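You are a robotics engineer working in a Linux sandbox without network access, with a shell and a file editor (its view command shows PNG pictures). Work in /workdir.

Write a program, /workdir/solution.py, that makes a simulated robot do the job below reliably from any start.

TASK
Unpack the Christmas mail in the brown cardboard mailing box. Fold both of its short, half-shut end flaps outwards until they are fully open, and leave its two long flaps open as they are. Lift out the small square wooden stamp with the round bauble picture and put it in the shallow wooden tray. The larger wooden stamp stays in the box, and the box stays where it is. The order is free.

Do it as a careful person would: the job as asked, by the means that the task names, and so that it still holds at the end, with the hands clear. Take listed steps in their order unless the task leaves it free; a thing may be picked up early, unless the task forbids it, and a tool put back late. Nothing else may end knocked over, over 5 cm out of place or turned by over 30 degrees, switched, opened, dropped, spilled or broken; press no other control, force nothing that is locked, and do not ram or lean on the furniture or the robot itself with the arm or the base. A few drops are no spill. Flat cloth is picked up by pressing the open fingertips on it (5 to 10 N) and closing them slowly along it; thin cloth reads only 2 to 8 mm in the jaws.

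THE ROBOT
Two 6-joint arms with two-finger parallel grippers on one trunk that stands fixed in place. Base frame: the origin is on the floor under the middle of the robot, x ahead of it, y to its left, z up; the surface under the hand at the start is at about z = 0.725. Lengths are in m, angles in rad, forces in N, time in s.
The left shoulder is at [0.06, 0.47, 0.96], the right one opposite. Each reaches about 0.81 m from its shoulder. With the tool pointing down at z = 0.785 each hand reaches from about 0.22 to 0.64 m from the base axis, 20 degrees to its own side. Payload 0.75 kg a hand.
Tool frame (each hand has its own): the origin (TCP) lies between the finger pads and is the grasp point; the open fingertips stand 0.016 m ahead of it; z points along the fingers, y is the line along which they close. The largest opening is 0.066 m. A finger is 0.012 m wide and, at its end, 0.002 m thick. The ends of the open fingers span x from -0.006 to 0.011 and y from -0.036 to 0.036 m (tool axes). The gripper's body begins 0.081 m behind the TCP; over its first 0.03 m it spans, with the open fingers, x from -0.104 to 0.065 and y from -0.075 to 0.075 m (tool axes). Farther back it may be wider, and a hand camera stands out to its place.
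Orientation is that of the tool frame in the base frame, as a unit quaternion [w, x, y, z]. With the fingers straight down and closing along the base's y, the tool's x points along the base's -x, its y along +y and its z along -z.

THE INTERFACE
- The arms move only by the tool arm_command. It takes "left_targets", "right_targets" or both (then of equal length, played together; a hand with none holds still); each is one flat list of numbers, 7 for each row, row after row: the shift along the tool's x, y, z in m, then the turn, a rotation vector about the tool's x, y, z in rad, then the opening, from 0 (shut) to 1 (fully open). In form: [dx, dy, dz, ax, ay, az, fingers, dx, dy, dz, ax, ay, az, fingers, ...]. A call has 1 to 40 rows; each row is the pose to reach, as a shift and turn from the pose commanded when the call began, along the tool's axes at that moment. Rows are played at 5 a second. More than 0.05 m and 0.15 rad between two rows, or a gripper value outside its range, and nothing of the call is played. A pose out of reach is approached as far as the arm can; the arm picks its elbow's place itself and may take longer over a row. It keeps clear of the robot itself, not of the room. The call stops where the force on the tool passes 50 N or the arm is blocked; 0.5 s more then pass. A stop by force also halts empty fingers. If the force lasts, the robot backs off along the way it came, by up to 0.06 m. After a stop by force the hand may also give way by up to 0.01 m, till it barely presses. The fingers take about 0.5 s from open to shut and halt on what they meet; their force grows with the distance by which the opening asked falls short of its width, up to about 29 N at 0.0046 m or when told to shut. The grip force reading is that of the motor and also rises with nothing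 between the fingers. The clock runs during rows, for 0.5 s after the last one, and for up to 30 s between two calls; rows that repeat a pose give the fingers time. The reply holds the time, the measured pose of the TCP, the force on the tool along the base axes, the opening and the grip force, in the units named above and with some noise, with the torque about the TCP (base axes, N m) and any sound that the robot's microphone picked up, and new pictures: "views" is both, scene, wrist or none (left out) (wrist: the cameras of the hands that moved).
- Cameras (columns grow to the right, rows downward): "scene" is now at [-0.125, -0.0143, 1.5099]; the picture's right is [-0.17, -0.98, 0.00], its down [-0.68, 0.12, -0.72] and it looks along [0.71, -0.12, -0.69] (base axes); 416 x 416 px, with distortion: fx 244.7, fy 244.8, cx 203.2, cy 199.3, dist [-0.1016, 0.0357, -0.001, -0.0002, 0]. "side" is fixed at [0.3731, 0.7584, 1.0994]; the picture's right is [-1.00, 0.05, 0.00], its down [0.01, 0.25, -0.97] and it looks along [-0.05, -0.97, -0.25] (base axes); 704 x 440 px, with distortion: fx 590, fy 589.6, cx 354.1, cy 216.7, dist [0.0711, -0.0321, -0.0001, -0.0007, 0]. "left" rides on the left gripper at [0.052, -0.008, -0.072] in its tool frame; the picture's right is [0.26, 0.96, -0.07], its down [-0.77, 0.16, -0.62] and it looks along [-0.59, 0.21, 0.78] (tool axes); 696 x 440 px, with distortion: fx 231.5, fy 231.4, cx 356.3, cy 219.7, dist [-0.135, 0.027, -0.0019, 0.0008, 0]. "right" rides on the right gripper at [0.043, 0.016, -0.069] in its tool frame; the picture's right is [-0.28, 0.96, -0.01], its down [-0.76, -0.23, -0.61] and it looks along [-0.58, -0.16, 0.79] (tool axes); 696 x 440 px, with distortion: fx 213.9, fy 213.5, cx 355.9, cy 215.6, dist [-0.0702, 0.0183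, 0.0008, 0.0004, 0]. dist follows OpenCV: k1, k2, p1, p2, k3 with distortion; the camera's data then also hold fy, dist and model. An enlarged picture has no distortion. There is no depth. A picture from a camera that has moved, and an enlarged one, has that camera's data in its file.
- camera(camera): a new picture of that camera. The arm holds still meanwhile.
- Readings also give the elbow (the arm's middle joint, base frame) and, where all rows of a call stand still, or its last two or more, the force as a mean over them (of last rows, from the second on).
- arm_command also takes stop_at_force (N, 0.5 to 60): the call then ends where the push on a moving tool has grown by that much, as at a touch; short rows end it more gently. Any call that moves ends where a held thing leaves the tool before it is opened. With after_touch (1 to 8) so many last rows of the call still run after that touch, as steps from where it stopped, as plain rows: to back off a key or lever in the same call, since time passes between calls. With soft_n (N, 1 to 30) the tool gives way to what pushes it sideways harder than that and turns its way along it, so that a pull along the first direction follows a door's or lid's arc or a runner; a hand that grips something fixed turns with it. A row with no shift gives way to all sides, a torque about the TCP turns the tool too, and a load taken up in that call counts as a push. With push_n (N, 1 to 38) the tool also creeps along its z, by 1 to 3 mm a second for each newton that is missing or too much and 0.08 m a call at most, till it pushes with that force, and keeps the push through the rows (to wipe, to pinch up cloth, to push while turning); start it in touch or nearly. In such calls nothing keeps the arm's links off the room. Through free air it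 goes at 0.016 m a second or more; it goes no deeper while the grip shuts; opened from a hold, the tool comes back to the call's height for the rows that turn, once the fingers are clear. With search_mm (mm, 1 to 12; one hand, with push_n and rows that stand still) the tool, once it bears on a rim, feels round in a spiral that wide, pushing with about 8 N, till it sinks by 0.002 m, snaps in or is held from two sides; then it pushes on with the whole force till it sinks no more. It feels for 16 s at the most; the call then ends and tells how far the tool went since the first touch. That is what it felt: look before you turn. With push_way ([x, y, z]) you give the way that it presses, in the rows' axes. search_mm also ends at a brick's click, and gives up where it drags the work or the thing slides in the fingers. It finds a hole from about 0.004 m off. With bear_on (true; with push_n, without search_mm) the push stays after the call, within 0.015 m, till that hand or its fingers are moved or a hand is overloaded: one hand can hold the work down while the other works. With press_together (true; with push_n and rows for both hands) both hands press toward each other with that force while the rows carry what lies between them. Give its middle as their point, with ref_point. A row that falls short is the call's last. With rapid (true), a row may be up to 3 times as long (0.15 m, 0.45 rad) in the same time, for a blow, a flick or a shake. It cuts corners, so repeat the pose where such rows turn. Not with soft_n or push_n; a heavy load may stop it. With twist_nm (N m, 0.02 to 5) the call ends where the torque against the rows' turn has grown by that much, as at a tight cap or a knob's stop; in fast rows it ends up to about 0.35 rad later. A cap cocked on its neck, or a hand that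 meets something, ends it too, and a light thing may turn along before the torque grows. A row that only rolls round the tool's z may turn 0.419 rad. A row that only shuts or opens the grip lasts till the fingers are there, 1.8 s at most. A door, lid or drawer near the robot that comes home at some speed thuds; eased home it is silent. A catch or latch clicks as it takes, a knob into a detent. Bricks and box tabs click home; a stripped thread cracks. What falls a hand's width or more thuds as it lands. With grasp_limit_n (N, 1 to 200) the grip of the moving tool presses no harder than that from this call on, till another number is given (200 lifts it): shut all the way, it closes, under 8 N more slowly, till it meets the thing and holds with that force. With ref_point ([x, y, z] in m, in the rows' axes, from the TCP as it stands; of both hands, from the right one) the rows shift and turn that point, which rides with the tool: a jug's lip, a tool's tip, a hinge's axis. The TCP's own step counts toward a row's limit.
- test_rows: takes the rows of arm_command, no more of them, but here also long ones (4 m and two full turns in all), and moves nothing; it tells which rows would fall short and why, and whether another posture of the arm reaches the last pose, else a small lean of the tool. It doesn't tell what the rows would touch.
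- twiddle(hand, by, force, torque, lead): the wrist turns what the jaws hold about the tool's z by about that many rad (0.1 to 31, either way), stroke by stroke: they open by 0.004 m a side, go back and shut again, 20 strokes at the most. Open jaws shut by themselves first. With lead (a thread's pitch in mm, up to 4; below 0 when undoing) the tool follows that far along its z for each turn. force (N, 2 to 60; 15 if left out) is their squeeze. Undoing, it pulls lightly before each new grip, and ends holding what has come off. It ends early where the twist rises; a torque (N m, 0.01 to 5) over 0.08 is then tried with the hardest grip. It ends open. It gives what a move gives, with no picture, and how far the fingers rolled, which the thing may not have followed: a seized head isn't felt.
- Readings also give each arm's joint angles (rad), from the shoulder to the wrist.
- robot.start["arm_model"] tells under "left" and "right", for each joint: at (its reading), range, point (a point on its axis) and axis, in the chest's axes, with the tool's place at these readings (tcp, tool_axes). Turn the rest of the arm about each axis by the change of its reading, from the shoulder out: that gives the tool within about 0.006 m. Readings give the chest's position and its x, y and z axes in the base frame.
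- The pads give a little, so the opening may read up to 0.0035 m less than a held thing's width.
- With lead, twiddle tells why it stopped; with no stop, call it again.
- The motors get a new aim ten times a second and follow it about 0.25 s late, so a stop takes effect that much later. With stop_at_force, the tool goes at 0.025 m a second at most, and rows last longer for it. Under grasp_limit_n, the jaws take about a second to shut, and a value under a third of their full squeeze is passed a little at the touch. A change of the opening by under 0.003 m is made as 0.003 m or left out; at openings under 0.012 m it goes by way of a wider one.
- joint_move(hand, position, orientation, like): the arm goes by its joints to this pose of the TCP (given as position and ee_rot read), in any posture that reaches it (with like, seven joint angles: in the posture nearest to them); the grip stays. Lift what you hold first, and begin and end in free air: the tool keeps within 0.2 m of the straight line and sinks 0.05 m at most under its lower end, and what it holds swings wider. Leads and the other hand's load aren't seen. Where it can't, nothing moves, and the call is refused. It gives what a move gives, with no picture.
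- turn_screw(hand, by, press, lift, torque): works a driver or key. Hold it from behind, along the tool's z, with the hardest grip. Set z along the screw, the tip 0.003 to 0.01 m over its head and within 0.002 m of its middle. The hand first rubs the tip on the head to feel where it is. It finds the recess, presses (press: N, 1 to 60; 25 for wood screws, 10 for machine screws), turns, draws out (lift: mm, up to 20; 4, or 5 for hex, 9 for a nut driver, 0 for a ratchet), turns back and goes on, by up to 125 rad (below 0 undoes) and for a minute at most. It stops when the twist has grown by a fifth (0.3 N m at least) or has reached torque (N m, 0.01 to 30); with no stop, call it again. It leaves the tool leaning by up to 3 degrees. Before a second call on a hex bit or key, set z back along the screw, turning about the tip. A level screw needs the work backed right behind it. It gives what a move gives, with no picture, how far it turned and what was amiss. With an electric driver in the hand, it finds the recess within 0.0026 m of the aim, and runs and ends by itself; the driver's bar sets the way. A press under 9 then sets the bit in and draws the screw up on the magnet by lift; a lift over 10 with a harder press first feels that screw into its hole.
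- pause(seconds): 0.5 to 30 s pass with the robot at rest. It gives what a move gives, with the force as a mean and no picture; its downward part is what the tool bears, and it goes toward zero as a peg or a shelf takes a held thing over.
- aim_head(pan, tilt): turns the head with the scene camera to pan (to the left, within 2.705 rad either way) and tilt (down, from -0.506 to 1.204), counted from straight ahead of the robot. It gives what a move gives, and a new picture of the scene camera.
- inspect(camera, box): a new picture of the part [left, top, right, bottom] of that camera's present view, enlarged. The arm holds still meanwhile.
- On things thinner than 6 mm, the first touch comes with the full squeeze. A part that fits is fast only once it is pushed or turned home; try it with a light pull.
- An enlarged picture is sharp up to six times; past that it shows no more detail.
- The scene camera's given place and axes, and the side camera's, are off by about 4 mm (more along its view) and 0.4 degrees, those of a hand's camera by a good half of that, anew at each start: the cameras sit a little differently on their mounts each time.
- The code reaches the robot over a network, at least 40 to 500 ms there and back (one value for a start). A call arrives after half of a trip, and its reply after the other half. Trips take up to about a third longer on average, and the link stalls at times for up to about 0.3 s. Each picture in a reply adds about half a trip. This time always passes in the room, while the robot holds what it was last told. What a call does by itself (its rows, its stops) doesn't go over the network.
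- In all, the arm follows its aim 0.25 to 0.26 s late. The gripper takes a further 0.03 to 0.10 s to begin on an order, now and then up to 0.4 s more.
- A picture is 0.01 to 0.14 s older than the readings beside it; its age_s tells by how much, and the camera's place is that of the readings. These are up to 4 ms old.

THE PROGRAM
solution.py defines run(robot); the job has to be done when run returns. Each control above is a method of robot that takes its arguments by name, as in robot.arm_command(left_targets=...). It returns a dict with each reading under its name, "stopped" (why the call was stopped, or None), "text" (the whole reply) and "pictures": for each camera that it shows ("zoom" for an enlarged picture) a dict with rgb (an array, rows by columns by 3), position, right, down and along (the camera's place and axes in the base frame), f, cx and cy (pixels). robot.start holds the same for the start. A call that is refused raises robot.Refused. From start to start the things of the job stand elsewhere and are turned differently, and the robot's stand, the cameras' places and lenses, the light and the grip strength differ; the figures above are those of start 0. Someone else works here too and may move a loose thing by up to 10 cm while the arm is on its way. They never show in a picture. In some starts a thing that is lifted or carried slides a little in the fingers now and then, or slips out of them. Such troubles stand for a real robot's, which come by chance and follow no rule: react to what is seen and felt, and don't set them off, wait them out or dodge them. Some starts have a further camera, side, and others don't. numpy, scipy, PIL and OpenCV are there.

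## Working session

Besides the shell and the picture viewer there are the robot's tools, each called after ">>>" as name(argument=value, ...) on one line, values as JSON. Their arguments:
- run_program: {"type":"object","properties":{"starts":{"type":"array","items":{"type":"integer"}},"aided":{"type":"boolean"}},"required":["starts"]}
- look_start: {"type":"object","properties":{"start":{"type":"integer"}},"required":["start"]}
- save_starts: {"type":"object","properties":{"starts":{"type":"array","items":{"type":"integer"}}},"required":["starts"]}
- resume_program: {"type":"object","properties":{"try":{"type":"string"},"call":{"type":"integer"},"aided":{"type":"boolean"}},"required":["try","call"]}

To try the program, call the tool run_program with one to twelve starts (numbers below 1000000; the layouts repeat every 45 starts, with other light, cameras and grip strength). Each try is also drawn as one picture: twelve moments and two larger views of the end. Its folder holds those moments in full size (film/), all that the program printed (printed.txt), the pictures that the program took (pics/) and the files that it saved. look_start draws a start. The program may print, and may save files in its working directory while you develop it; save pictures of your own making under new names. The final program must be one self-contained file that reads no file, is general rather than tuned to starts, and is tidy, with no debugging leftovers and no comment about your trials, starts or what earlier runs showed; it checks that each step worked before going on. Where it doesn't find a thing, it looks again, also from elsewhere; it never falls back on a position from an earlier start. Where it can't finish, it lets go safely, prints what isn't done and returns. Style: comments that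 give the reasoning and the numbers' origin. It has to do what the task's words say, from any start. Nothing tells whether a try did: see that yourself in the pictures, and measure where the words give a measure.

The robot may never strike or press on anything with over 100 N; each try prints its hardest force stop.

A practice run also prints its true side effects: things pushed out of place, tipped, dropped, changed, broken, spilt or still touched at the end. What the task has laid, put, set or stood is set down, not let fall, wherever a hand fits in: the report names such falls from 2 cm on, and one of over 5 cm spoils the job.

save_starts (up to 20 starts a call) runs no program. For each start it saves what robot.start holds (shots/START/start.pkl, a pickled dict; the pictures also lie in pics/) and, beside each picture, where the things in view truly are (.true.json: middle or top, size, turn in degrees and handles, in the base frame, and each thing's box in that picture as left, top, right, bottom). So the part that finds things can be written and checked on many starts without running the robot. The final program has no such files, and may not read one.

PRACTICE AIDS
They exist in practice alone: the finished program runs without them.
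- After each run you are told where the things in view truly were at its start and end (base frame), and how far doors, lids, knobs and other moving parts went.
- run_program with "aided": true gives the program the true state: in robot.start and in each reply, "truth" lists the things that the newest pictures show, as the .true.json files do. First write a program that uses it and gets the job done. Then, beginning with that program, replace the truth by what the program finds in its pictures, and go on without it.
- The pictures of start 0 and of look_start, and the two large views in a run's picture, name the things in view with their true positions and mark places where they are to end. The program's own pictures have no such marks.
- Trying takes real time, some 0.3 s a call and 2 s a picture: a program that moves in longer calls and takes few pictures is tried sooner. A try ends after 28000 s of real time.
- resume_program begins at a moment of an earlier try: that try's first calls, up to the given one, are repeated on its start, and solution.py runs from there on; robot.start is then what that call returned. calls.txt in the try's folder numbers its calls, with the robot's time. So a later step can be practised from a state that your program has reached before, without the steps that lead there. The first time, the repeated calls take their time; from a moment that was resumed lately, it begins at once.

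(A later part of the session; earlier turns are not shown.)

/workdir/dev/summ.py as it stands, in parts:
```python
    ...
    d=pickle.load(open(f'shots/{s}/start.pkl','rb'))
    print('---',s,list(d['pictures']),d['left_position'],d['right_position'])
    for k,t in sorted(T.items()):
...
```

```bash
cd /workdir && cat > dev/common.py <<'E'
import json,glob,pickle,sys,numpy as np,cv2
def truth(s):
    T={}
    for f in glob.glob(f'/workdir/shots/{s}/pics/*.true.json'):
        for t in json.load(open(f))['things']:
            T[t['name']+('_top' if 'top' in t else '')]=t
    return T
def start(s): return pickle.load(open(f'/workdir/shots/{s}/start.pkl','rb'))
def starts(): return sorted(int(p.split('/')[-1]) for p in glob.glob('/workdir/shots/*'))
def grid(ims,cols):
    h=max(i.shape[0] for i in ims); w=max(i.shape[1] for i in ims)
    rows=(len(ims)+cols-1)//cols
    G=np.zeros((rows*h,cols*w,3),np.uint8)
    for k,i in enumerate(ims):
        if i.ndim==2: i=np.dstack([i]*3)
        G[k//cols*h:k//cols*h+i.shape[0],k%cols*w:k%cols*w+i.shape[1]]=i
    return G
def save(n,im): cv2.imwrite('/workdir/dev/'+n,np.ascontiguousarray(im[...,::-1]))
E
cat > dev/s2.py <<'E'
from common import *
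names=set()
for s in starts():
    T=truth(s); d=start(s)
    names|=set(T)
    b=T['mailing box']; st=T.get('bauble stamp',{}); tr=T['wooden stamp tray']
    print(s,len(d['pictures']),'box',b['centre'][:2],b['size'],b['yaw'],b['foot_top_z'][0],'st',st.get('size'),np.round(np.array(st['centre'][:2])-b['centre'][:2],3),st['yaw']-b['yaw'],'tray',tr['centre'][:2],tr['size'],tr['yaw'],[T['mailing box %s flap'%k]['now'] for k in('left','right','front','back')], d['head pan, tilt'])
print(names)
for part in range(3):
    ims=[]
    for s in starts()[part*15:part*15+15]:
        im=start(s)['pictures']['scene']['rgb'][110:330,40:370]
        im=cv2.resize(im,None,fx=1.7,fy=1.7,interpolation=cv2.INTER_CUBIC)
        cv2.putText(im,str(s),(5,20),0,.7,(255,255,0),2)
        ims.append(im)
    save(f'sc{part}.png',grid(ims,3))
E
cd dev; python3 s2.py
```

```text
0 4 box [0.454, 0.075] [0.309, 0.117, 0.069] -95.0 0.725 st [0.046, 0.046, 0.024] [0. 0.] 0.0 tray [0.433, -0.26] [0.265, 0.195, 0.028] 89.0 [30.0, 30.0, 116.0, 99.0] [-0.173, 0.763]
1 4 box [0.494, 0.104] [0.296, 0.112, 0.072] -88.0 0.71 st [0.041, 0.041, 0.022] [0. 0.] 0.0 tray [0.447, -0.315] [0.258, 0.186, 0.027] 88.0 [30.0, 30.0, 116.0, 99.0] [-0.178, 0.754]
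2 4 box [0.457, 0.158] [0.324, 0.123, 0.066] -90.0 0.719 st [0.042, 0.042, 0.022] [0. 0.] 0.0 tray [0.372, -0.229] [0.283, 0.206, 0.025] 86.0 [30.0, 30.0, 116.0, 99.0] [0.028, 0.831]
3 4 box [0.47, 0.185] [0.33, 0.125, 0.076] -87.0 0.799 st [0.05, 0.05, 0.025] [0. 0.] 0.0 tray [0.384, -0.185] [0.291, 0.226, 0.032] -137.0 [30.0, 30.0, 116.0, 99.0] [-0.075, 1.065]
4 4 box [0.544, 0.119] [0.368, 0.139, 0.08] -97.0 0.802 st [0.046, 0.046, 0.025] [0. 0.] 0.0 tray [0.443, -0.217] [0.315, 0.199, 0.031] -8.0 [30.0, 30.0, 116.0, 99.0] [0.072, 1.025]
5 4 box [0.537, 0.107] [0.299, 0.113, 0.065] -96.0 0.715 st [0.041, 0.041, 0.022] [0. 0.] 0.0 tray [0.498, -0.271] [0.296, 0.198, 0.028] 90.0 [30.0, 30.0, 116.0, 99.0] [-0.089, 1.063]
6 4 box [0.48, 0.098] [0.297, 0.113, 0.065] -97.0 0.701 st [0.046, 0.046, 0.02] [0. 0.] 0.0 tray [0.38, -0.282] [0.295, 0.177, 0.025] -104.0 [30.0, 30.0, 116.0, 99.0] [-0.298, 0.925]
7 4 box [0.473, 0.098] [0.316, 0.12, 0.081] -86.0 0.788 st [0.045, 0.045, 0.026] [0. 0.] 0.0 tray [0.463, -0.359] [0.3, 0.205, 0.028] -2.0 [30.0, 30.0, 116.0, 99.0] [-0.058, 0.833]
8 4 box [0.484, 0.139] [0.298, 0.113, 0.067] -90.0 0.725 st [0.041, 0.041, 0.022] [0. 0.] 0.0 tray [0.371, -0.215] [0.267, 0.177, 0.025] -80.0 [30.0, 30.0, 116.0, 99.0] [-0.183, 1.072]
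9 4 box [0.479, 0.121] [0.316, 0.12, 0.074] -95.0 0.73 st [0.041, 0.041, 0.022] [0. 0.] 0.0 tray [0.391, -0.156] [0.271, 0.205, 0.026] -10.0 [30.0, 30.0, 116.0, 99.0] [0.093, 1.021]
10 4 box [0.486, 0.121] [0.339, 0.128, 0.075] -96.0 0.78 st [0.045, 0.045, 0.026] [0. 0.] 0.0 tray [0.418, -0.302] [0.334, 0.203, 0.029] -9.0 [30.0, 30.0, 116.0, 99.0] [-0.201, 0.871]
11 4 box [0.504, 0.217] [0.294, 0.111, 0.065] -87.0 0.699 st [0.041, 0.041, 0.021] [0. 0.] 0.0 tray [0.469, -0.083] [0.28, 0.179, 0.028] 16.0 [30.0, 30.0, 116.0, 99.0] [0.04, 0.993]
12 4 box [0.498, 0.114] [0.298, 0.113, 0.065] -84.0 0.716 st [0.04, 0.04, 0.024] [0. 0.] 0.0 tray [0.498, -0.261] [0.269, 0.185, 0.027] 12.0 [30.0, 30.0, 116.0, 99.0] [0.051, 0.775]
13 4 box [0.505, 0.099] [0.349, 0.132, 0.082] -99.0 0.817 st [0.047, 0.047, 0.026] [0. 0.] 0.0 tray [0.482, -0.275] [0.323, 0.208, 0.031] -179.0 [30.0, 30.0, 116.0, 99.0] [-0.117, 0.756]
14 4 box [0.528, 0.112] [0.341, 0.129, 0.073] -81.0 0.807 st [0.047, 0.047, 0.026] [0. 0.] 0.0 tray [0.485, -0.284] [0.338, 0.205, 0.029] 114.0 [30.0, 30.0, 116.0, 99.0] [-0.201, 0.808]
15 4 box [0.424, 0.202] [0.326, 0.123, 0.076] -81.0 0.729 st [0.048, 0.048, 0.025] [0. 0.] 0.0 tray [0.443, -0.158] [0.29, 0.182, 0.027] 162.0 [30.0, 30.0, 116.0, 99.0] [0.056, 1.089]
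16 4 box [0.527, 0.163] [0.293, 0.111, 0.068] -98.0 0.701 st [0.045, 0.045, 0.023] [0. 0.] 0.0 tray [0.498, -0.174] [0.283, 0.182, 0.028] -68.0 [30.0, 30.0, 116.0, 99.0] [-0.063, 1.018]
17 4 box [0.506, 0.15] [0.297, 0.112, 0.069] -88.0 0.722 st [0.043, 0.043, 0.022] [0. 0.] 0.0 tray [0.43, -0.211] [0.282, 0.187, 0.028] 118.0 [30.0, 30.0, 116.0, 99.0] [-0.059, 0.85]
18 4 box [0.547, 0.144] [0.339, 0.128, 0.076] -92.0 0.808 st [0.053, 0.053, 0.024] [0. 0.] 0.0 tray [0.422, -0.214] [0.319, 0.2, 0.028] 96.0 [30.0, 30.0, 116.0, 99.0] [-0.166, 0.661]
19 4 box [0.506, 0.174] [0.347, 0.131, 0.071] -85.0 0.792 st [0.046, 0.046, 0.024] [0. 0.] 0.0 tray [0.474, -0.214] [0.322, 0.212, 0.027] 142.0 [30.0, 30.0, 116.0, 99.0] [-0.049, 0.946]
20 4 box [0.511, 0.073] [0.364, 0.138, 0.075] -95.0 0.786 st [0.047, 0.047, 0.025] [0. 0.] 0.0 tray [0.398, -0.291] [0.31, 0.201, 0.03] 77.0 [30.0, 30.0, 116.0, 99.0] [-0.07, 0.702]
21 4 box [0.497, 0.106] [0.326, 0.123, 0.07] -95.0 0.729 st [0.044, 0.044, 0.024] [0. 0.] 0.0 tray [0.434, -0.247] [0.308, 0.193, 0.025] 173.0 [30.0, 30.0, 116.0, 99.0] [0.065, 0.972]
22 4 box [0.532, 0.12] [0.346, 0.131, 0.075] -84.0 0.79 st [0.051, 0.051, 0.025] [0. 0.] 0.0 tray [0.474, -0.373] [0.339, 0.197, 0.028] -81.0 [30.0, 30.0, 116.0, 99.0] [-0.188, 0.984]
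23 4 box [0.511, 0.099] [0.301, 0.114, 0.07] -83.0 0.717 st [0.045, 0.045, 0.023] [0. 0.] 0.0 tray [0.493, -0.301] [0.264, 0.18, 0.028] 21.0 [30.0, 30.0, 116.0, 99.0] [-0.077, 0.946]
24 4 box [0.528, 0.104] [0.368, 0.139, 0.073] -97.0 0.808 st [0.053, 0.053, 0.025] [0. 0.] 0.0 tray [0.521, -0.315] [0.332, 0.221, 0.031] 97.0 [30.0, 30.0, 116.0, 99.0] [-0.127, 0.733]
25 4 box [0.499, 0.11] [0.369, 0.14, 0.083] -90.0 0.819 st [0.053, 0.053, 0.026] [0. 0.] 0.0 tray [0.517, -0.274] [0.311, 0.207, 0.028] 139.0 [30.0, 30.0, 116.0, 99.0] [-0.098, 0.986]
26 4 box [0.548, 0.173] [0.335, 0.127, 0.072] -92.0 0.799 st [0.05, 0.05, 0.025] [0. 0.] 0.0 tray [0.478, -0.277] [0.331, 0.221, 0.027] 4.0 [30.0, 30.0, 116.0, 99.0] [-0.016, 0.899]
27 4 box [0.457, 0.181] [0.339, 0.128, 0.08] -94.0 0.788 st [0.046, 0.046, 0.026] [0. 0.] 0.0 tray [0.397, -0.253] [0.329, 0.204, 0.029] 110.0 [30.0, 30.0, 116.0, 99.0] [-0.079, 0.904]
28 4 box [0.51, 0.165] [0.345, 0.131, 0.082] -85.0 0.808 st [0.053, 0.053, 0.026] [0. 0.] 0.0 tray [0.501, -0.248] [0.325, 0.229, 0.031] -6.0 [30.0, 30.0, 116.0, 99.0] [-0.084, 0.763]
29 4 box [0.477, 0.124] [0.306, 0.116, 0.065] -84.0 0.719 st [0.044, 0.044, 0.022] [0. 0.] 0.0 tray [0.461, -0.28] [0.274, 0.185, 0.026] -156.0 [30.0, 30.0, 116.0, 99.0] [-0.072, 1.054]
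30 4 box [0.54, 0.062] [0.287, 0.109, 0.064] -92.0 0.712 st [0.042, 0.042, 0.02] [0. 0.] 0.0 tray [0.437, -0.258] [0.299, 0.18, 0.026] -55.0 [30.0, 30.0, 116.0, 99.0] [-0.058, 0.939]
31 4 box [0.469, 0.068] [0.303, 0.115, 0.066] -89.0 0.694 st [0.041, 0.041, 0.02] [0. 0.] 0.0 tray [0.399, -0.257] [0.274, 0.187, 0.027] 100.0 [30.0, 30.0, 116.0, 99.0] [0.021, 1.031]
32 4 box [0.517, 0.104] [0.339, 0.128, 0.074] -86.0 0.817 st [0.048, 0.048, 0.024] [0. 0.] 0.0 tray [0.533, -0.302] [0.297, 0.197, 0.03] -96.0 [30.0, 30.0, 116.0, 99.0] [-0.024, 0.808]
33 4 box [0.444, 0.164] [0.289, 0.109, 0.069] -95.0 0.71 st [0.043, 0.043, 0.023] [0. 0.] 0.0 tray [0.504, -0.25] [0.263, 0.179, 0.027] -164.0 [30.0, 30.0, 116.0, 99.0] [0.14, 1.138]
34 4 box [0.448, 0.144] [0.36, 0.136, 0.08] -93.0 0.782 st [0.045, 0.045, 0.026] [0. 0.] 0.0 tray [0.388, -0.213] [0.323, 0.195, 0.028] -25.0 [30.0, 30.0, 116.0, 99.0] [-0.099, 0.864]
35 4 box [0.511, 0.134] [0.294, 0.111, 0.076] -97.0 0.735 st [0.044, 0.044, 0.025] [0. 0.] 0.0 tray [0.465, -0.195] [0.28, 0.187, 0.027] 33.0 [30.0, 30.0, 116.0, 99.0] [0.101, 0.883]
36 4 box [0.446, 0.14] [0.304, 0.115, 0.073] -81.0 0.732 st [0.045, 0.045, 0.022] [0. 0.] 0.0 tray [0.421, -0.229] [0.314, 0.194, 0.027] -38.0 [30.0, 30.0, 116.0, 99.0] [-0.195, 0.984]
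37 4 box [0.472, 0.2] [0.295, 0.112, 0.074] -81.0 0.729 st [0.047, 0.047, 0.023] [0. 0.] 0.0 tray [0.455, -0.207] [0.296, 0.18, 0.029] -69.0 [30.0, 30.0, 116.0, 99.0] [0.063, 0.749]
38 4 box [0.535, 0.185] [0.354, 0.134, 0.08] -96.0 0.821 st [0.051, 0.051, 0.026] [0. 0.] 0.0 tray [0.457, -0.129] [0.314, 0.22, 0.031] -178.0 [30.0, 30.0, 116.0, 99.0] [0.131, 0.73]
39 4 box [0.536, 0.145] [0.301, 0.114, 0.073] -89.0 0.715 st [0.042, 0.042, 0.022] [0. 0.] 0.0 tray [0.509, -0.203] [0.273, 0.183, 0.027] -113.0 [30.0, 30.0, 116.0, 99.0] [-0.023, 0.761]
40 4 box [0.509, 0.141] [0.309, 0.117, 0.075] -98.0 0.716 st [0.046, 0.046, 0.021] [0. 0.] 0.0 tray [0.384, -0.168] [0.262, 0.192, 0.025] 169.0 [30.0, 30.0, 116.0, 99.0] [0.099, 0.836]
41 4 box [0.456, 0.1] [0.328, 0.124, 0.082] -97.0 0.795 st [0.048, 0.048, 0.024] [0. 0.] 0.0 tray [0.429, -0.335] [0.297, 0.201, 0.031] 89.0 [30.0, 30.0, 116.0, 99.0] [-0.143, 0.696]
42 4 box [0.501, 0.16] [0.295, 0.112, 0.071] -85.0 0.735 st [0.047, 0.047, 0.022] [0. 0.] 0.0 tray [0.488, -0.175] [0.278, 0.18, 0.028] 18.0 [30.0, 30.0, 116.0, 99.0] [0.182, 0.716]
43 4 box [0.487, 0.142] [0.288, 0.109, 0.068] -93.0 0.692 st [0.044, 0.044, 0.021] [0. 0.] 0.0 tray [0.501, -0.182] [0.274, 0.196, 0.026] -76.0 [30.0, 30.0, 116.0, 99.0] [0.176, 0.93]
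44 4 box [0.501, 0.205] [0.306, 0.116, 0.069] -83.0 0.704 st [0.043, 0.043, 0.023] [0. 0.] 0.0 tray [0.524, -0.134] [0.272, 0.177, 0.026] -20.0 [30.0, 30.0, 116.0, 99.0] [0.0, 0.939]
{'paper gift bag', 'star stamp', 'mailing box left flap', 'wooden stamp tray', 'gingerbread stamp', 'large cellophane bag', 'snowflake stamp', 'tree stamp', 'white chipboard tag', 'postal scale', 'red marker cap', 'wooden stamp tray_top', 'white wrapping paper', 'bauble stamp', 'mailing box right flap', 'brown chipboard tag', 'mailing box front flap', 'postal scale tare button', 'mailing box back flap', 'mailing box'}
```

View /workdir/dev/sc0.png

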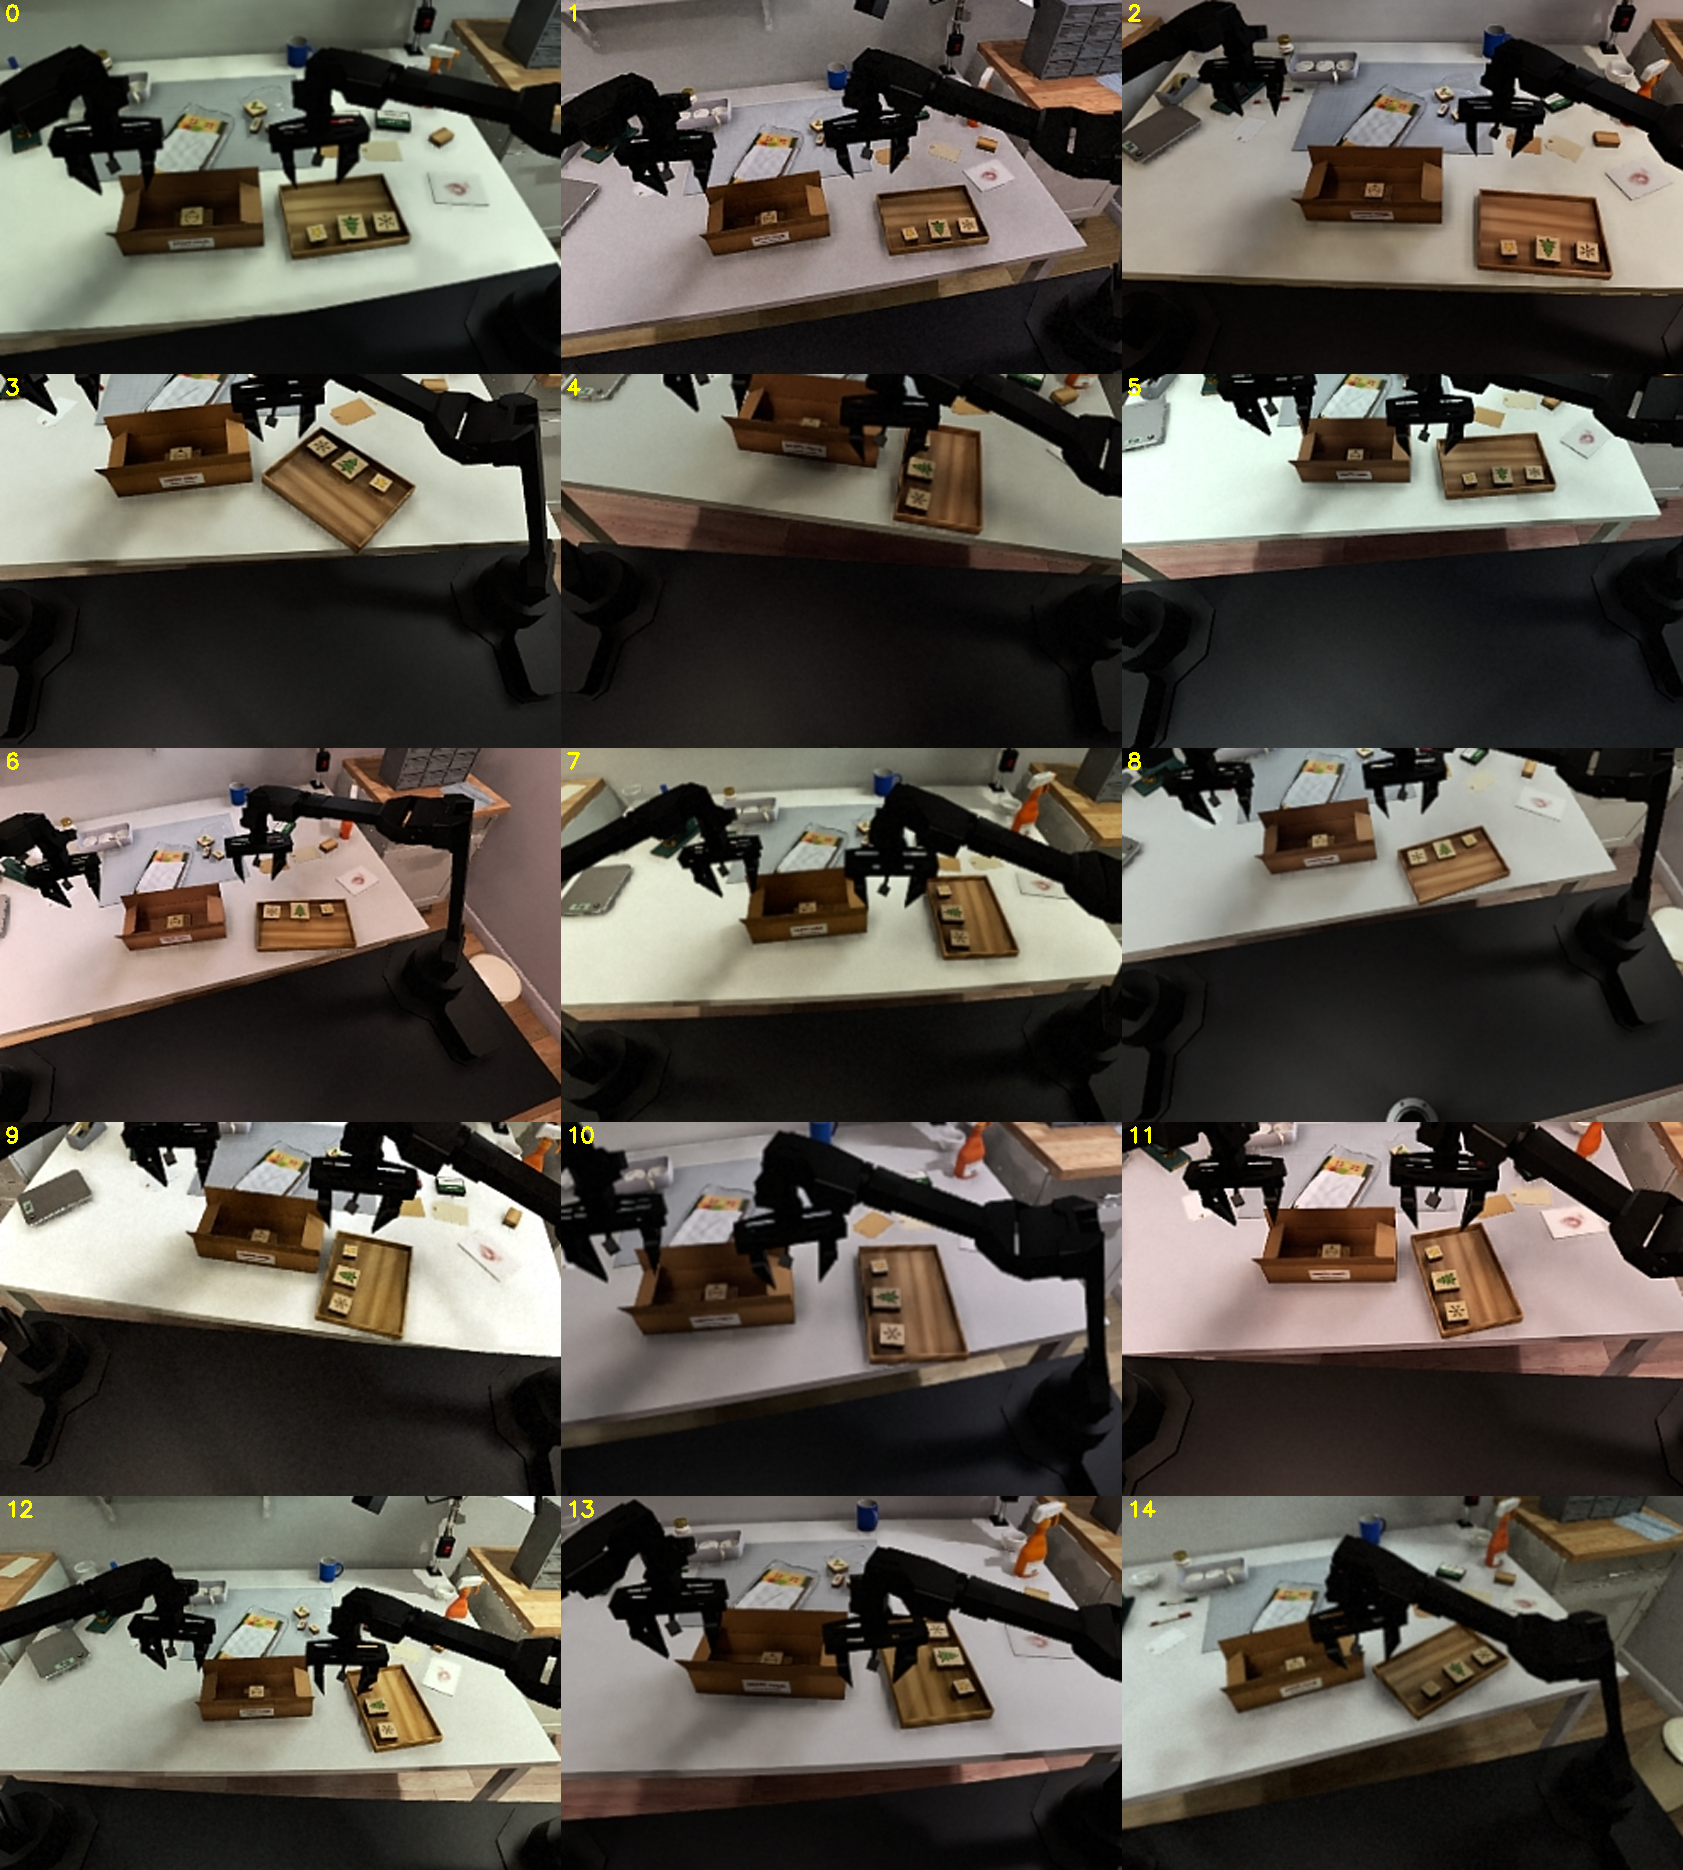

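View /workdir/dev/sc2.png

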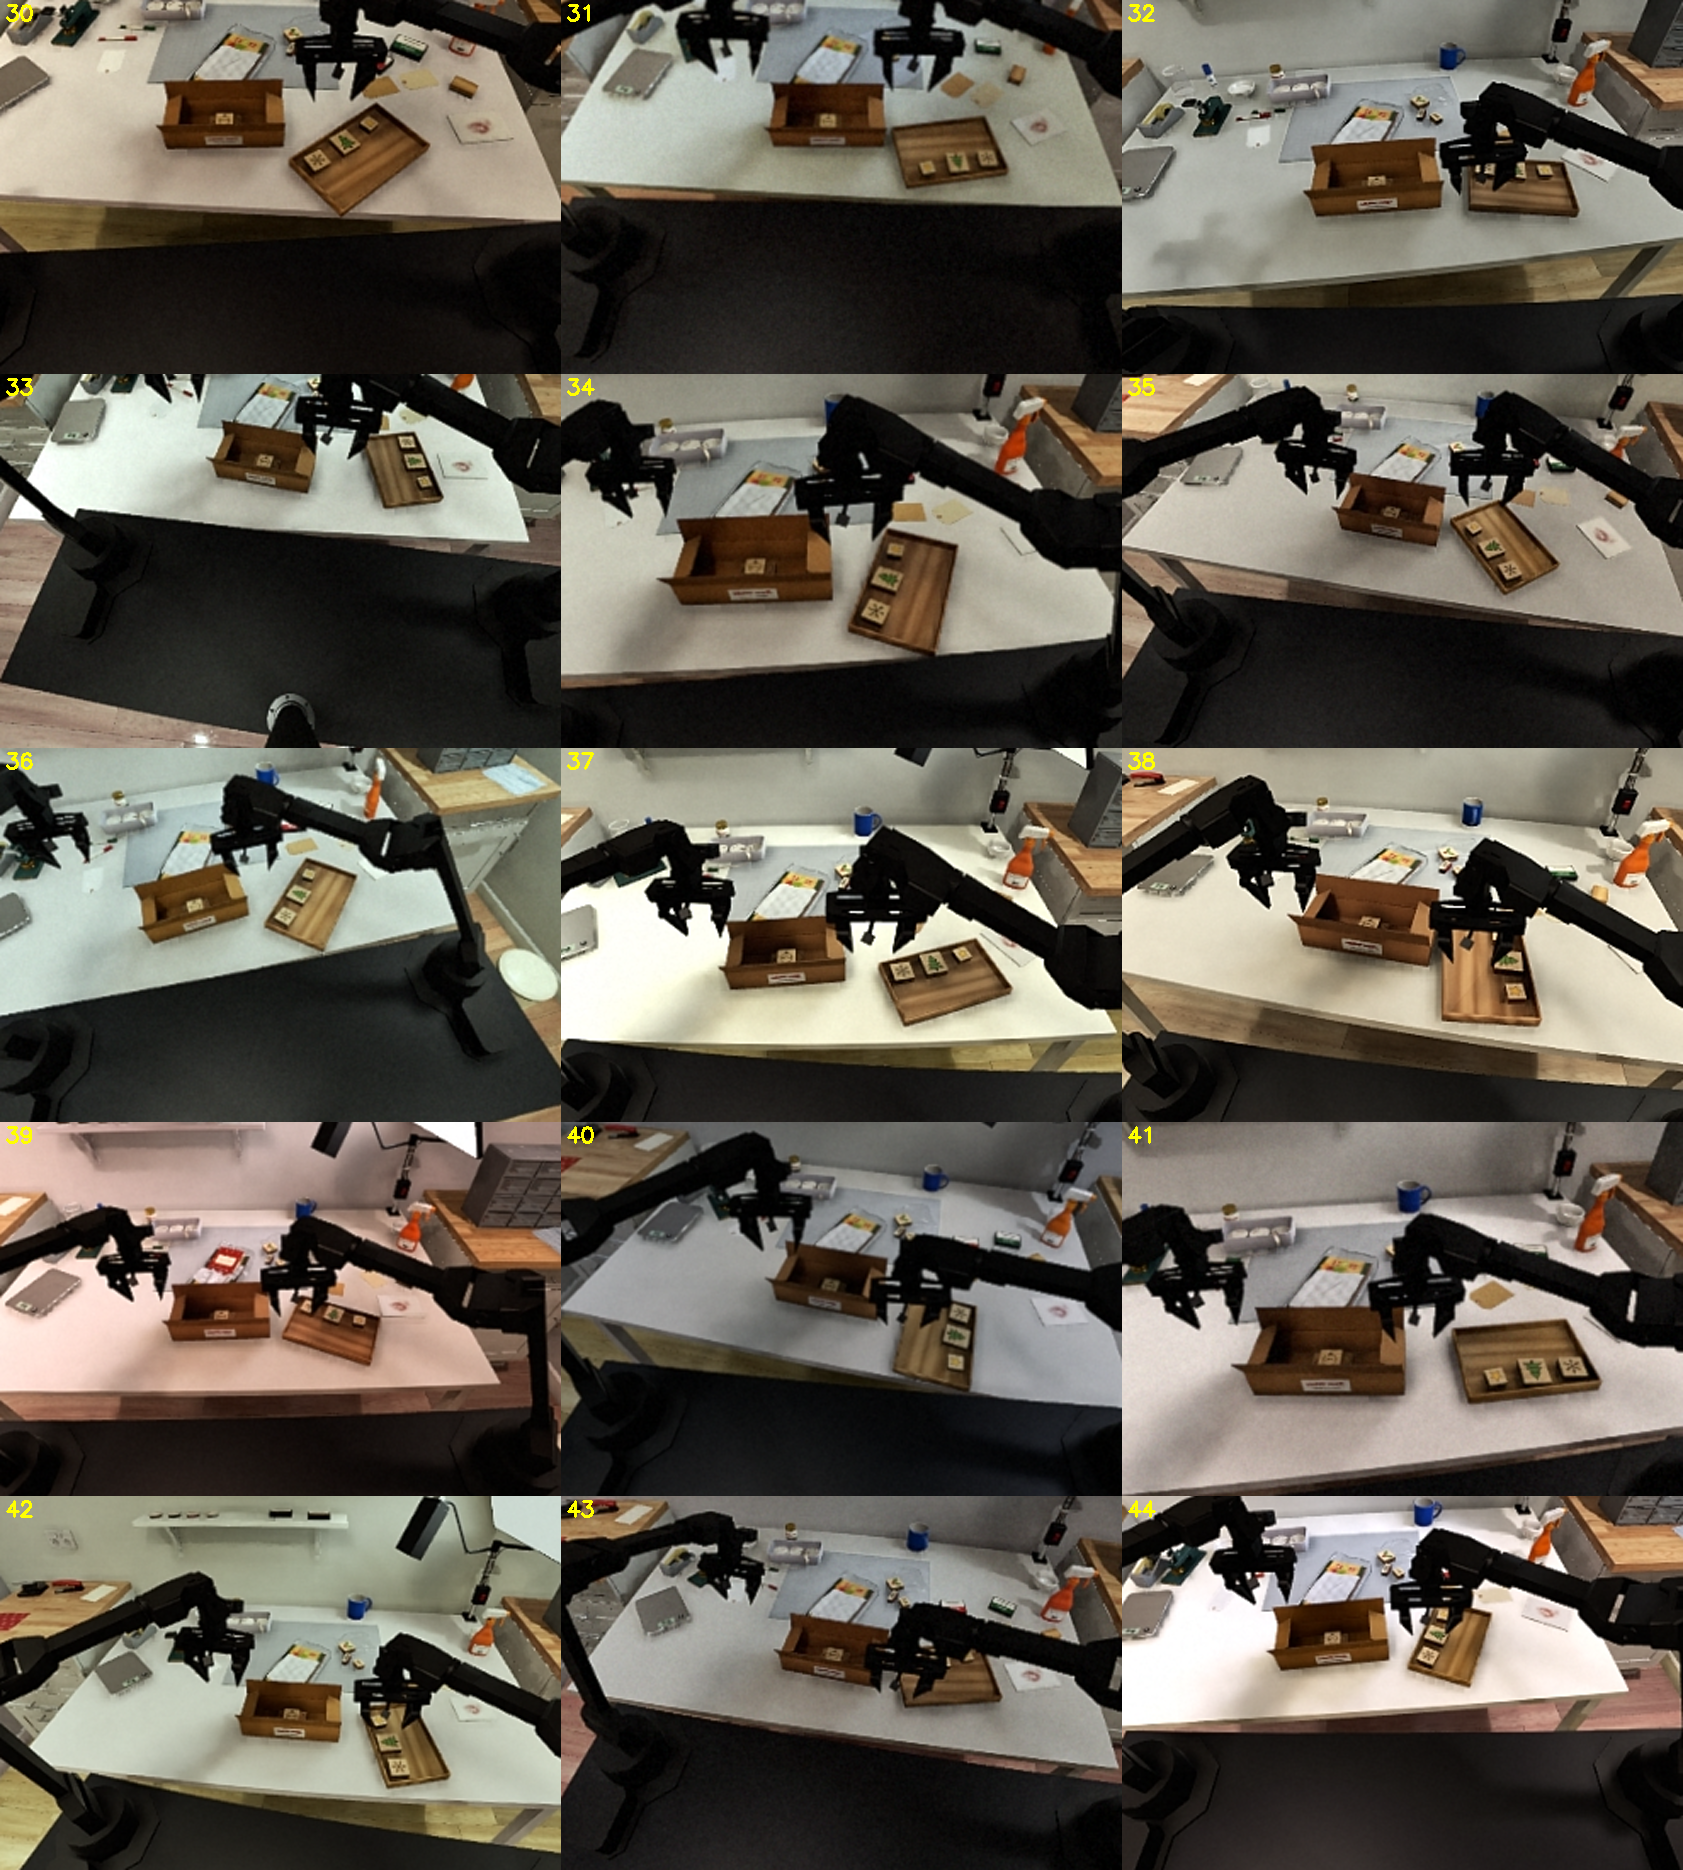

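```bash
cd /workdir && cat > dev/lib0.py <<'E'
import numpy as np, cv2, pickle, time
from scipy.spatial.transform import Rotation as Rot
def qR(q): return Rot.from_quat([q[1],q[2],q[3],q[0]]).as_matrix()
DOWN=np.diag([-1.,1,-1])
def Rz(a): return Rot.from_rotvec([0,0,a]).as_matrix()
def Rv(v): return Rot.from_rotvec(v).as_matrix()
class Rob:
    def __init__(s,robot):
        s.r=robot; s.last=robot.start; s.g={'left':1.,'right':1.}
    def pose(s,h): return np.array(s.last[h+'_position']),qR(s.last[h+'_ee_rot'])
    def rows(s,h,way,step=.04,astep=.13,n=None):
        p0,R0=s.pose(h); rows=[]; pa,Ra=p0,R0
        for p,R,g in way:
            p=np.array(p,float)
            rv=Rot.from_matrix(Ra.T@R).as_rotvec()
            k=n or max(1,int(np.ceil(max(np.linalg.norm(p-pa)/step,np.linalg.norm(rv)/astep))))
            for i in range(1,k+1):
                pi=pa+(p-pa)*i/k; Ri=Ra@Rv(rv*i/k)
                rows.append([*(R0.T@(pi-p0)),*Rot.from_matrix(R0.T@Ri).as_rotvec(),g])
            pa,Ra=p,R
        s.g[h]=g
        return [float(x) for r in rows for x in r]
    def go(s,h,p,R,g=None,step=.04,**kw):
        g=s.g[h] if g is None else g
        s.last=s.r.arm_command(**{h+'_targets':s.rows(h,[(p,R,g)],step)},**kw)
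        q,Q=s.pose(h)
        print(h,'t',s.last['t'],'err mm',np.round((q-p)*1000,1),'deg',np.round(np.degrees(Rot.from_matrix(Q@R.T).as_rotvec()),1),'F',s.last[h+'_force'],s.last['stopped'])
        return s.last
E
cat dev/lib0.py > solution.py; cat >> solution.py <<'E'
def run(robot):
    r=Rob(robot)
    T={t['name']:t for t in robot.start['truth']}
    print(robot.start['truth'][0])
    out={}
    r.go('right',[.3,-.45,1.05],DOWN)
    r.go('left',[.37,.25,1.0],DOWN)
    r.go('left',[.37,.25,1.0],DOWN)
    print(r.last['text'])
    out['a']=robot.camera(camera='side'); print(out['a']['text'])
    out['z']=robot.inspect(camera='scene',box=[95,190,205,280]); print(out['z']['text'])
    out['z2']=robot.inspect(camera='scene',box=[95,170,295,300]); print(out['z2']['text'])
    r.go('left',[.37,.25,1.0],Rz(-np.pi/2)@DOWN)
    out['b']=robot.camera(camera='side')
    r.go('left',[.37,.25,1.0],Rz(-np.pi/2)@DOWN,0)
    out['c']=robot.camera(camera='side')
    out['cl']=robot.camera(camera='left')
    r.go('left',[.45,.075,0.93],DOWN,1)
    out['d']=robot.camera(camera='left')
    r.go('left',[.45,.075,0.93],Rv([0,.5,0])@DOWN,1)
    out['e']=robot.camera(camera='left')
    out['ez']=robot.inspect(camera='left',box=[150,20,550,320]); print(out['ez']['text'])
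    r.go('left',[.45,.075,0.86],DOWN,1)
    out['f']=robot.camera(camera='left')
    print(robot.test_rows(left_targets=[0,-.5,0,0,0,0,1])['text'])
    pickle.dump(out,open('out.pkl','wb'))
E
```

```text
(no output)
```

>>> run_program(starts=[0], aided=true)

```text
start 0: the program ran to its end; ended at 15 s after 19 calls; force stops 0; side effects: none; picture: runs/004_start0/film.png
truly, at the start (base frame, m): mailing box left flap middle [0.465, 0.206, 0.804], turned to 30.0 degrees (shut 0.0, open 112.0); mailing box right flap middle [0.444, -0.055, 0.804], turned to 30.0 degrees (shut 0.0, open 106.0); bauble stamp middle [0.454, 0.075, 0.764], turned -95.0 degrees; wooden stamp tray top [0.433, -0.26, 0.731], turned 89.0 degrees; mailing box front flap middle [0.385, 0.081, 0.819], turned to 116.0 degrees (shut 0.0, open 116.0); star stamp middle [0.381, -0.189, 0.743], turned 94.0 degrees; tree stamp middle [0.384, -0.268, 0.743], turned 85.0 degrees; mailing box back flap middle [0.516, 0.07, 0.822], turned to 99.0 degrees (shut 0.0, open 99.0); wooden stamp tray middle [0.433, -0.26, 0.739], turned 89.0 degrees; snowflake stamp middle [0.382, -0.348, 0.743], turned 82.0 degrees; mailing box middle [0.454, 0.075, 0.759], turned -95.0 degrees; gingerbread stamp middle [0.454, 0.075, 0.74], turned -95.0 degrees
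truly, at the end (base frame, m): mailing box left flap middle [0.465, 0.206, 0.804], turned to 30.0 degrees (shut 0.0, open 112.0); mailing box right flap middle [0.444, -0.055, 0.804], turned to 30.0 degrees (shut 0.0, open 106.0); bauble stamp middle [0.454, 0.075, 0.764], turned -95.0 degrees; wooden stamp tray top [0.433, -0.26, 0.731], turned 89.0 degrees; mailing box back flap middle [0.516, 0.07, 0.822], turned to 99.0 degrees (shut 0.0, open 99.0); mailing box front flap middle [0.385, 0.081, 0.819], turned to 116.0 degrees (shut 0.0, open 116.0); mailing box middle [0.454, 0.075, 0.759], turned -95.0 degrees; gingerbread stamp middle [0.454, 0.075, 0.74], turned -95.0 degrees; white wrapping paper middle [0.699, 0.094, 0.745]; large cellophane bag middle [0.711, 0.069, 0.743]; paper gift bag middle [0.712, 0.09, 0.737]; star stamp middle [0.381, -0.189, 0.743], turned 94.0 degrees; snowflake stamp middle [0.382, -0.348, 0.743], turned 82.0 degrees; wooden stamp tray middle [0.433, -0.26, 0.739], turned 89.0 degrees; tree stamp middle [0.384, -0.268, 0.743], turned 85.0 degrees; ink mixing tile middle [0.462, -0.574, 0.728], turned -104.0 degrees
truly, parts that move: mailing box left flap turns from 0 (shut) to 112 (open) degrees: 30 at the start, 30 to 30 on the way, 30 at the end; mailing box right flap turns from 0 (shut) to 106 (open) degrees: 30 at the start, 30 to 30 on the way, 30 at the end; mailing box front flap turns from 0 (shut) to 116 (open) degrees: 116 at the start, 116 to 116 on the way, 116 at the end; mailing box back flap turns from 0 (shut) to 99 (open) degrees: 99 at the start, 99 to 99 on the way, 99 at the end
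{'name': 'mailing box left flap', 'centre': [0.465, 0.206, 0.804], 'handles': [[0.463, 0.187, 0.815]], 'moves': 'turns', 'axis': [-1.0, 0.08, 0.0], 'pivot': [0.467, 0.228, 0.791], 'now': 30.0, 'shut_open': [0.0, 112.0]}
right t 2.3 err mm [ 2.1  1.9 -1.1] deg [0.5 0.1 0.1] F [12.3, 1.4, 4.0] None
left t 3.6 err mm [-0.1 -1.5 -4.8] deg [0.7 1.  0. ] F [12.5, -9.1, 2.1] None
left t 4.4 err mm [-0.1  0.3 -0.8] deg [-0.1  0.   0. ] F [12.0, -10.2, 2.3] None
t: 4.4
left_position: [0.3699, 0.2503, 0.9992]
left_ee_rot: [0.0, 0.0, 1.0, -0.001]
left_force: [12.0, -10.2, 2.3]
left_torque: [0.2, 0.23, 0.07]
left_grip_width: 0.066
left_grip_force: 0.0
left_joint angles: [0.616, 0.086, 0.0, 1.669, 0.002, 1.388, 0.614]
left_elbow: [0.129, 0.4209, 1.2539]
right_position: [0.3019, -0.4489, 1.0492]
right_ee_rot: [-0.001, 0.0, 1.0, 0.007]
right_force: [10.5, 1.7, 4.4]
right_torque: [-0.08, -0.19, -0.04]
right_grip_width: 0.066
right_grip_force: 0.1
right_joint angles: [0.075, -0.382, 0.0, 1.993, 0.014, 1.534, 0.075]
right_elbow: [0.0028, -0.4739, 1.2609]
left joints allow a turn about the tool's z of: [3.665, -2.443]
chest position: [-0.0001, -0.0001, 0.96]
chest axes: [[1.0, 0.0, 0.0], [0.0, 1.0, 0.0], [0.0, 0.0, 1.0]]
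head pan, tilt: [-0.173, 0.763]
taken
3.67 times; it has an f, cx and cy of its own
2.01 times; it has an f, cx and cy of its own
left t 7.8 err mm [ 0.7  1.  -0.3] deg [-0.2 -0.2  0.5] F [10.0, -7.7, 1.6] None
left t 9.1 err mm [-1.1  1.5 -0.2] deg [ 0.1  0.2 -0.3] F [-2.8, 1.8, -6.9] None
left t 12.5 err mm [ 0.9  0.5 11.5] deg [-0.5 -0.9 -0.3] F [-17.6, 18.7, -5.8] None
left t 13.7 err mm [-1.3 -1.   5. ] deg [  0.1 -18.3  -0.3] F [-5.3, 4.9, 0.5] None
1.24 times; it has an f, cx and cy of its own
left t 15.2 err mm [  0.1   2.5 -18.6] deg [1.1 1.5 0.1] F [19.8, -19.0, -2.3] None
left hand would fall short: row 1 (row 1: the arm is stretched; short by 0.443 m and 0.0 rad; no clear posture reaches the last pose from here)
```

```bash
cd /workdir; ls runs/004_start0 runs/004_start0/*/; cat runs/004_start0/calls.txt | cut -c1-200; cd dev; python3 -c "
from common import *
o=pickle.load(open('../runs/004_start0/out.pkl','rb'))
for k,v in o.items():
    for n,p in v['pictures'].items(): print(k,n,p['rgb'].shape,{a:b for a,b in p.items() if a!='rgb'})
g=lambda k:list(o[k]['pictures'].values())[0]['rgb']
save('v.png',grid([g(k) for k in ['a','b','c','cl','z','z2','d','e','ez','f']],2))
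print(o['a'].keys())
"
```

```text
runs/004_start0:
calls.txt
film
film.png
out.pkl
pics
printed.txt
solution.py

runs/004_start0/film/:
00_0s.png
01_0s.png
02_8s.png
03_8s.png
04_8s.png
05_8s.png
06_14s.png
07_14s.png
08_14s.png
09_14s.png
10_15s.png
11_15s.png

runs/004_start0/pics/:
000_left.json
000_left.png
000_right.json
000_right.png
000_scene.json
000_scene.png
000_side.json
000_side.png
004_side.json
004_side.png
005_zoom.json
005_zoom.png
006_zoom.json
006_zoom.png
009_side.json
009_side.png
011_side.json
011_side.png
012_left.json
012_left.png
014_left.json
014_left.png
017_left.json
017_left.png
018_zoom.json
018_zoom.png
020_left.json
020_left.png
1 2.3 s arm_command
2 3.6 s arm_command
3 4.4 s arm_command
4 4.4 s camera
5 4.5 s inspect
6 4.6 s inspect
7 7.8 s arm_command
8 7.8 s camera
9 9.1 s arm_command
10 9.2 s camera
11 9.3 s camera
12 12.5 s arm_command
13 12.5 s camera
14 13.7 s arm_command
15 13.7 s camera
16 13.8 s inspect
17 15.2 s arm_command
18 15.3 s camera
19 15.4 s test_rows
a side (440, 704, 3) {'position': array([0.3731, 0.7584, 1.0994]), 'right': array([-0.9987,  0.0519,  0.    ]), 'down': array([ 0.013 ,  0.2501, -0.9681]), 'along': array([-0.0502, -0.9668, -0.2504]), 'f': 590.0, 'cx': 354.1, 'cy': 216.7, 'fy': 589.6, 'dist': array([ 0.0711, -0.0321, -0.0001, -0.0007,  0.    ]), 'model': 'radial', 'age_s': 0.114}
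z zoom (416, 416, 3) {'position': array([-0.125 , -0.0143,  1.5099]), 'right': array([-0.1719, -0.9851,  0.    ]), 'down': array([-0.6812,  0.1189, -0.7224]), 'along': array([ 0.7116, -0.1242, -0.6915]), 'f': 898.5, 'cx': 409.2, 'cy': 72.4, 'age_s': 0.135}
z2 zoom (416, 416, 3) {'position': array([-0.125 , -0.0143,  1.5099]), 'right': array([-0.1719, -0.9851,  0.    ]), 'down': array([-0.6812,  0.1189, -0.7224]), 'along': array([ 0.7116, -0.1242, -0.6915]), 'f': 492.0, 'cx': 225.3, 'cy': 132.9, 'age_s': 0.105}
b side (440, 704, 3) {'position': array([0.3731, 0.7584, 1.0994]), 'right': array([-0.9987,  0.0519,  0.    ]), 'down': array([ 0.013 ,  0.2501, -0.9681]), 'along': array([-0.0502, -0.9668, -0.2504]), 'f': 590.0, 'cx': 354.1, 'cy': 216.7, 'fy': 589.6, 'dist': array([ 0.0711, -0.0321, -0.0001, -0.0007,  0.    ]), 'model': 'radial', 'age_s': 0.125}
c side (440, 704, 3) {'position': array([0.3731, 0.7584, 1.0994]), 'right': array([-0.9987,  0.0519,  0.    ]), 'down': array([ 0.013 ,  0.2501, -0.9681]), 'along': array([-0.0502, -0.9668, -0.2504]), 'f': 590.0, 'cx': 354.1, 'cy': 216.7, 'fy': 589.6, 'dist': array([ 0.0711, -0.0321, -0.0001, -0.0007,  0.    ]), 'model': 'radial', 'age_s': 0.104}
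cl left (440, 696, 3) {'position': array([0.3611, 0.3031, 1.0712]), 'right': array([0.9655, 0.2524, 0.0653]), 'down': array([ 0.1586, -0.7674,  0.6213]), 'along': array([ 0.2068, -0.5894, -0.7809]), 'f': 231.5, 'cx': 356.3, 'cy': 219.7, 'fy': 231.4, 'dist': array([-0.135 ,  0.027 , -0.0019,  0.0008,  0.    ]), 'model': 'radial', 'age_s': 0.117}
d left (440, 696, 3) {'position': array([0.3982, 0.0679, 1.0116]), 'right': array([-0.2531,  0.9659,  0.0554]), 'down': array([0.756 , 0.1616, 0.6344]), 'along': array([ 0.6038,  0.2024, -0.771 ]), 'f': 231.5, 'cx': 356.3, 'cy': 219.7, 'fy': 231.4, 'dist': array([-0.135 ,  0.027 , -0.0019,  0.0008,  0.    ]), 'model': 'radial', 'age_s': 0.113}
e left (440, 696, 3) {'position': array([0.4104, 0.0657, 1.0135]), 'right': array([-0.2373,  0.9645,  0.1157]), 'down': array([0.8652, 0.1556, 0.4765]), 'along': array([ 0.4416,  0.2132, -0.8715]), 'f': 231.5, 'cx': 356.3, 'cy': 219.7, 'fy': 231.4, 'dist': array([-0.135 ,  0.027 , -0.0019,  0.0008,  0.    ]), 'model': 'radial', 'age_s': 0.122}
ez zoom (441, 696, 3) {'position': array([0.4107, 0.0656, 1.0153]), 'right': array([-0.238,  0.965,  0.11 ]), 'down': array([0.8629, 0.1581, 0.4802]), 'along': array([ 0.4459,  0.2092, -0.8703]), 'f': 287.8, 'cx': 359.1, 'cy': 295.5, 'age_s': 0.135}
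f left (440, 696, 3) {'position': array([0.4   , 0.0679, 0.9135]), 'right': array([-0.2567,  0.9623,  0.0901]), 'down': array([0.7789, 0.1507, 0.6087]), 'along': array([ 0.5721,  0.2264, -0.7883]), 'f': 231.5, 'cx': 356.3, 'cy': 219.7, 'fy': 231.4, 'dist': array([-0.135 ,  0.027 , -0.0019,  0.0008,  0.    ]), 'model': 'radial', 'age_s': 0.13}
dict_keys(['stopped', 'text', 'taken', 'truth', 'pictures'])
```

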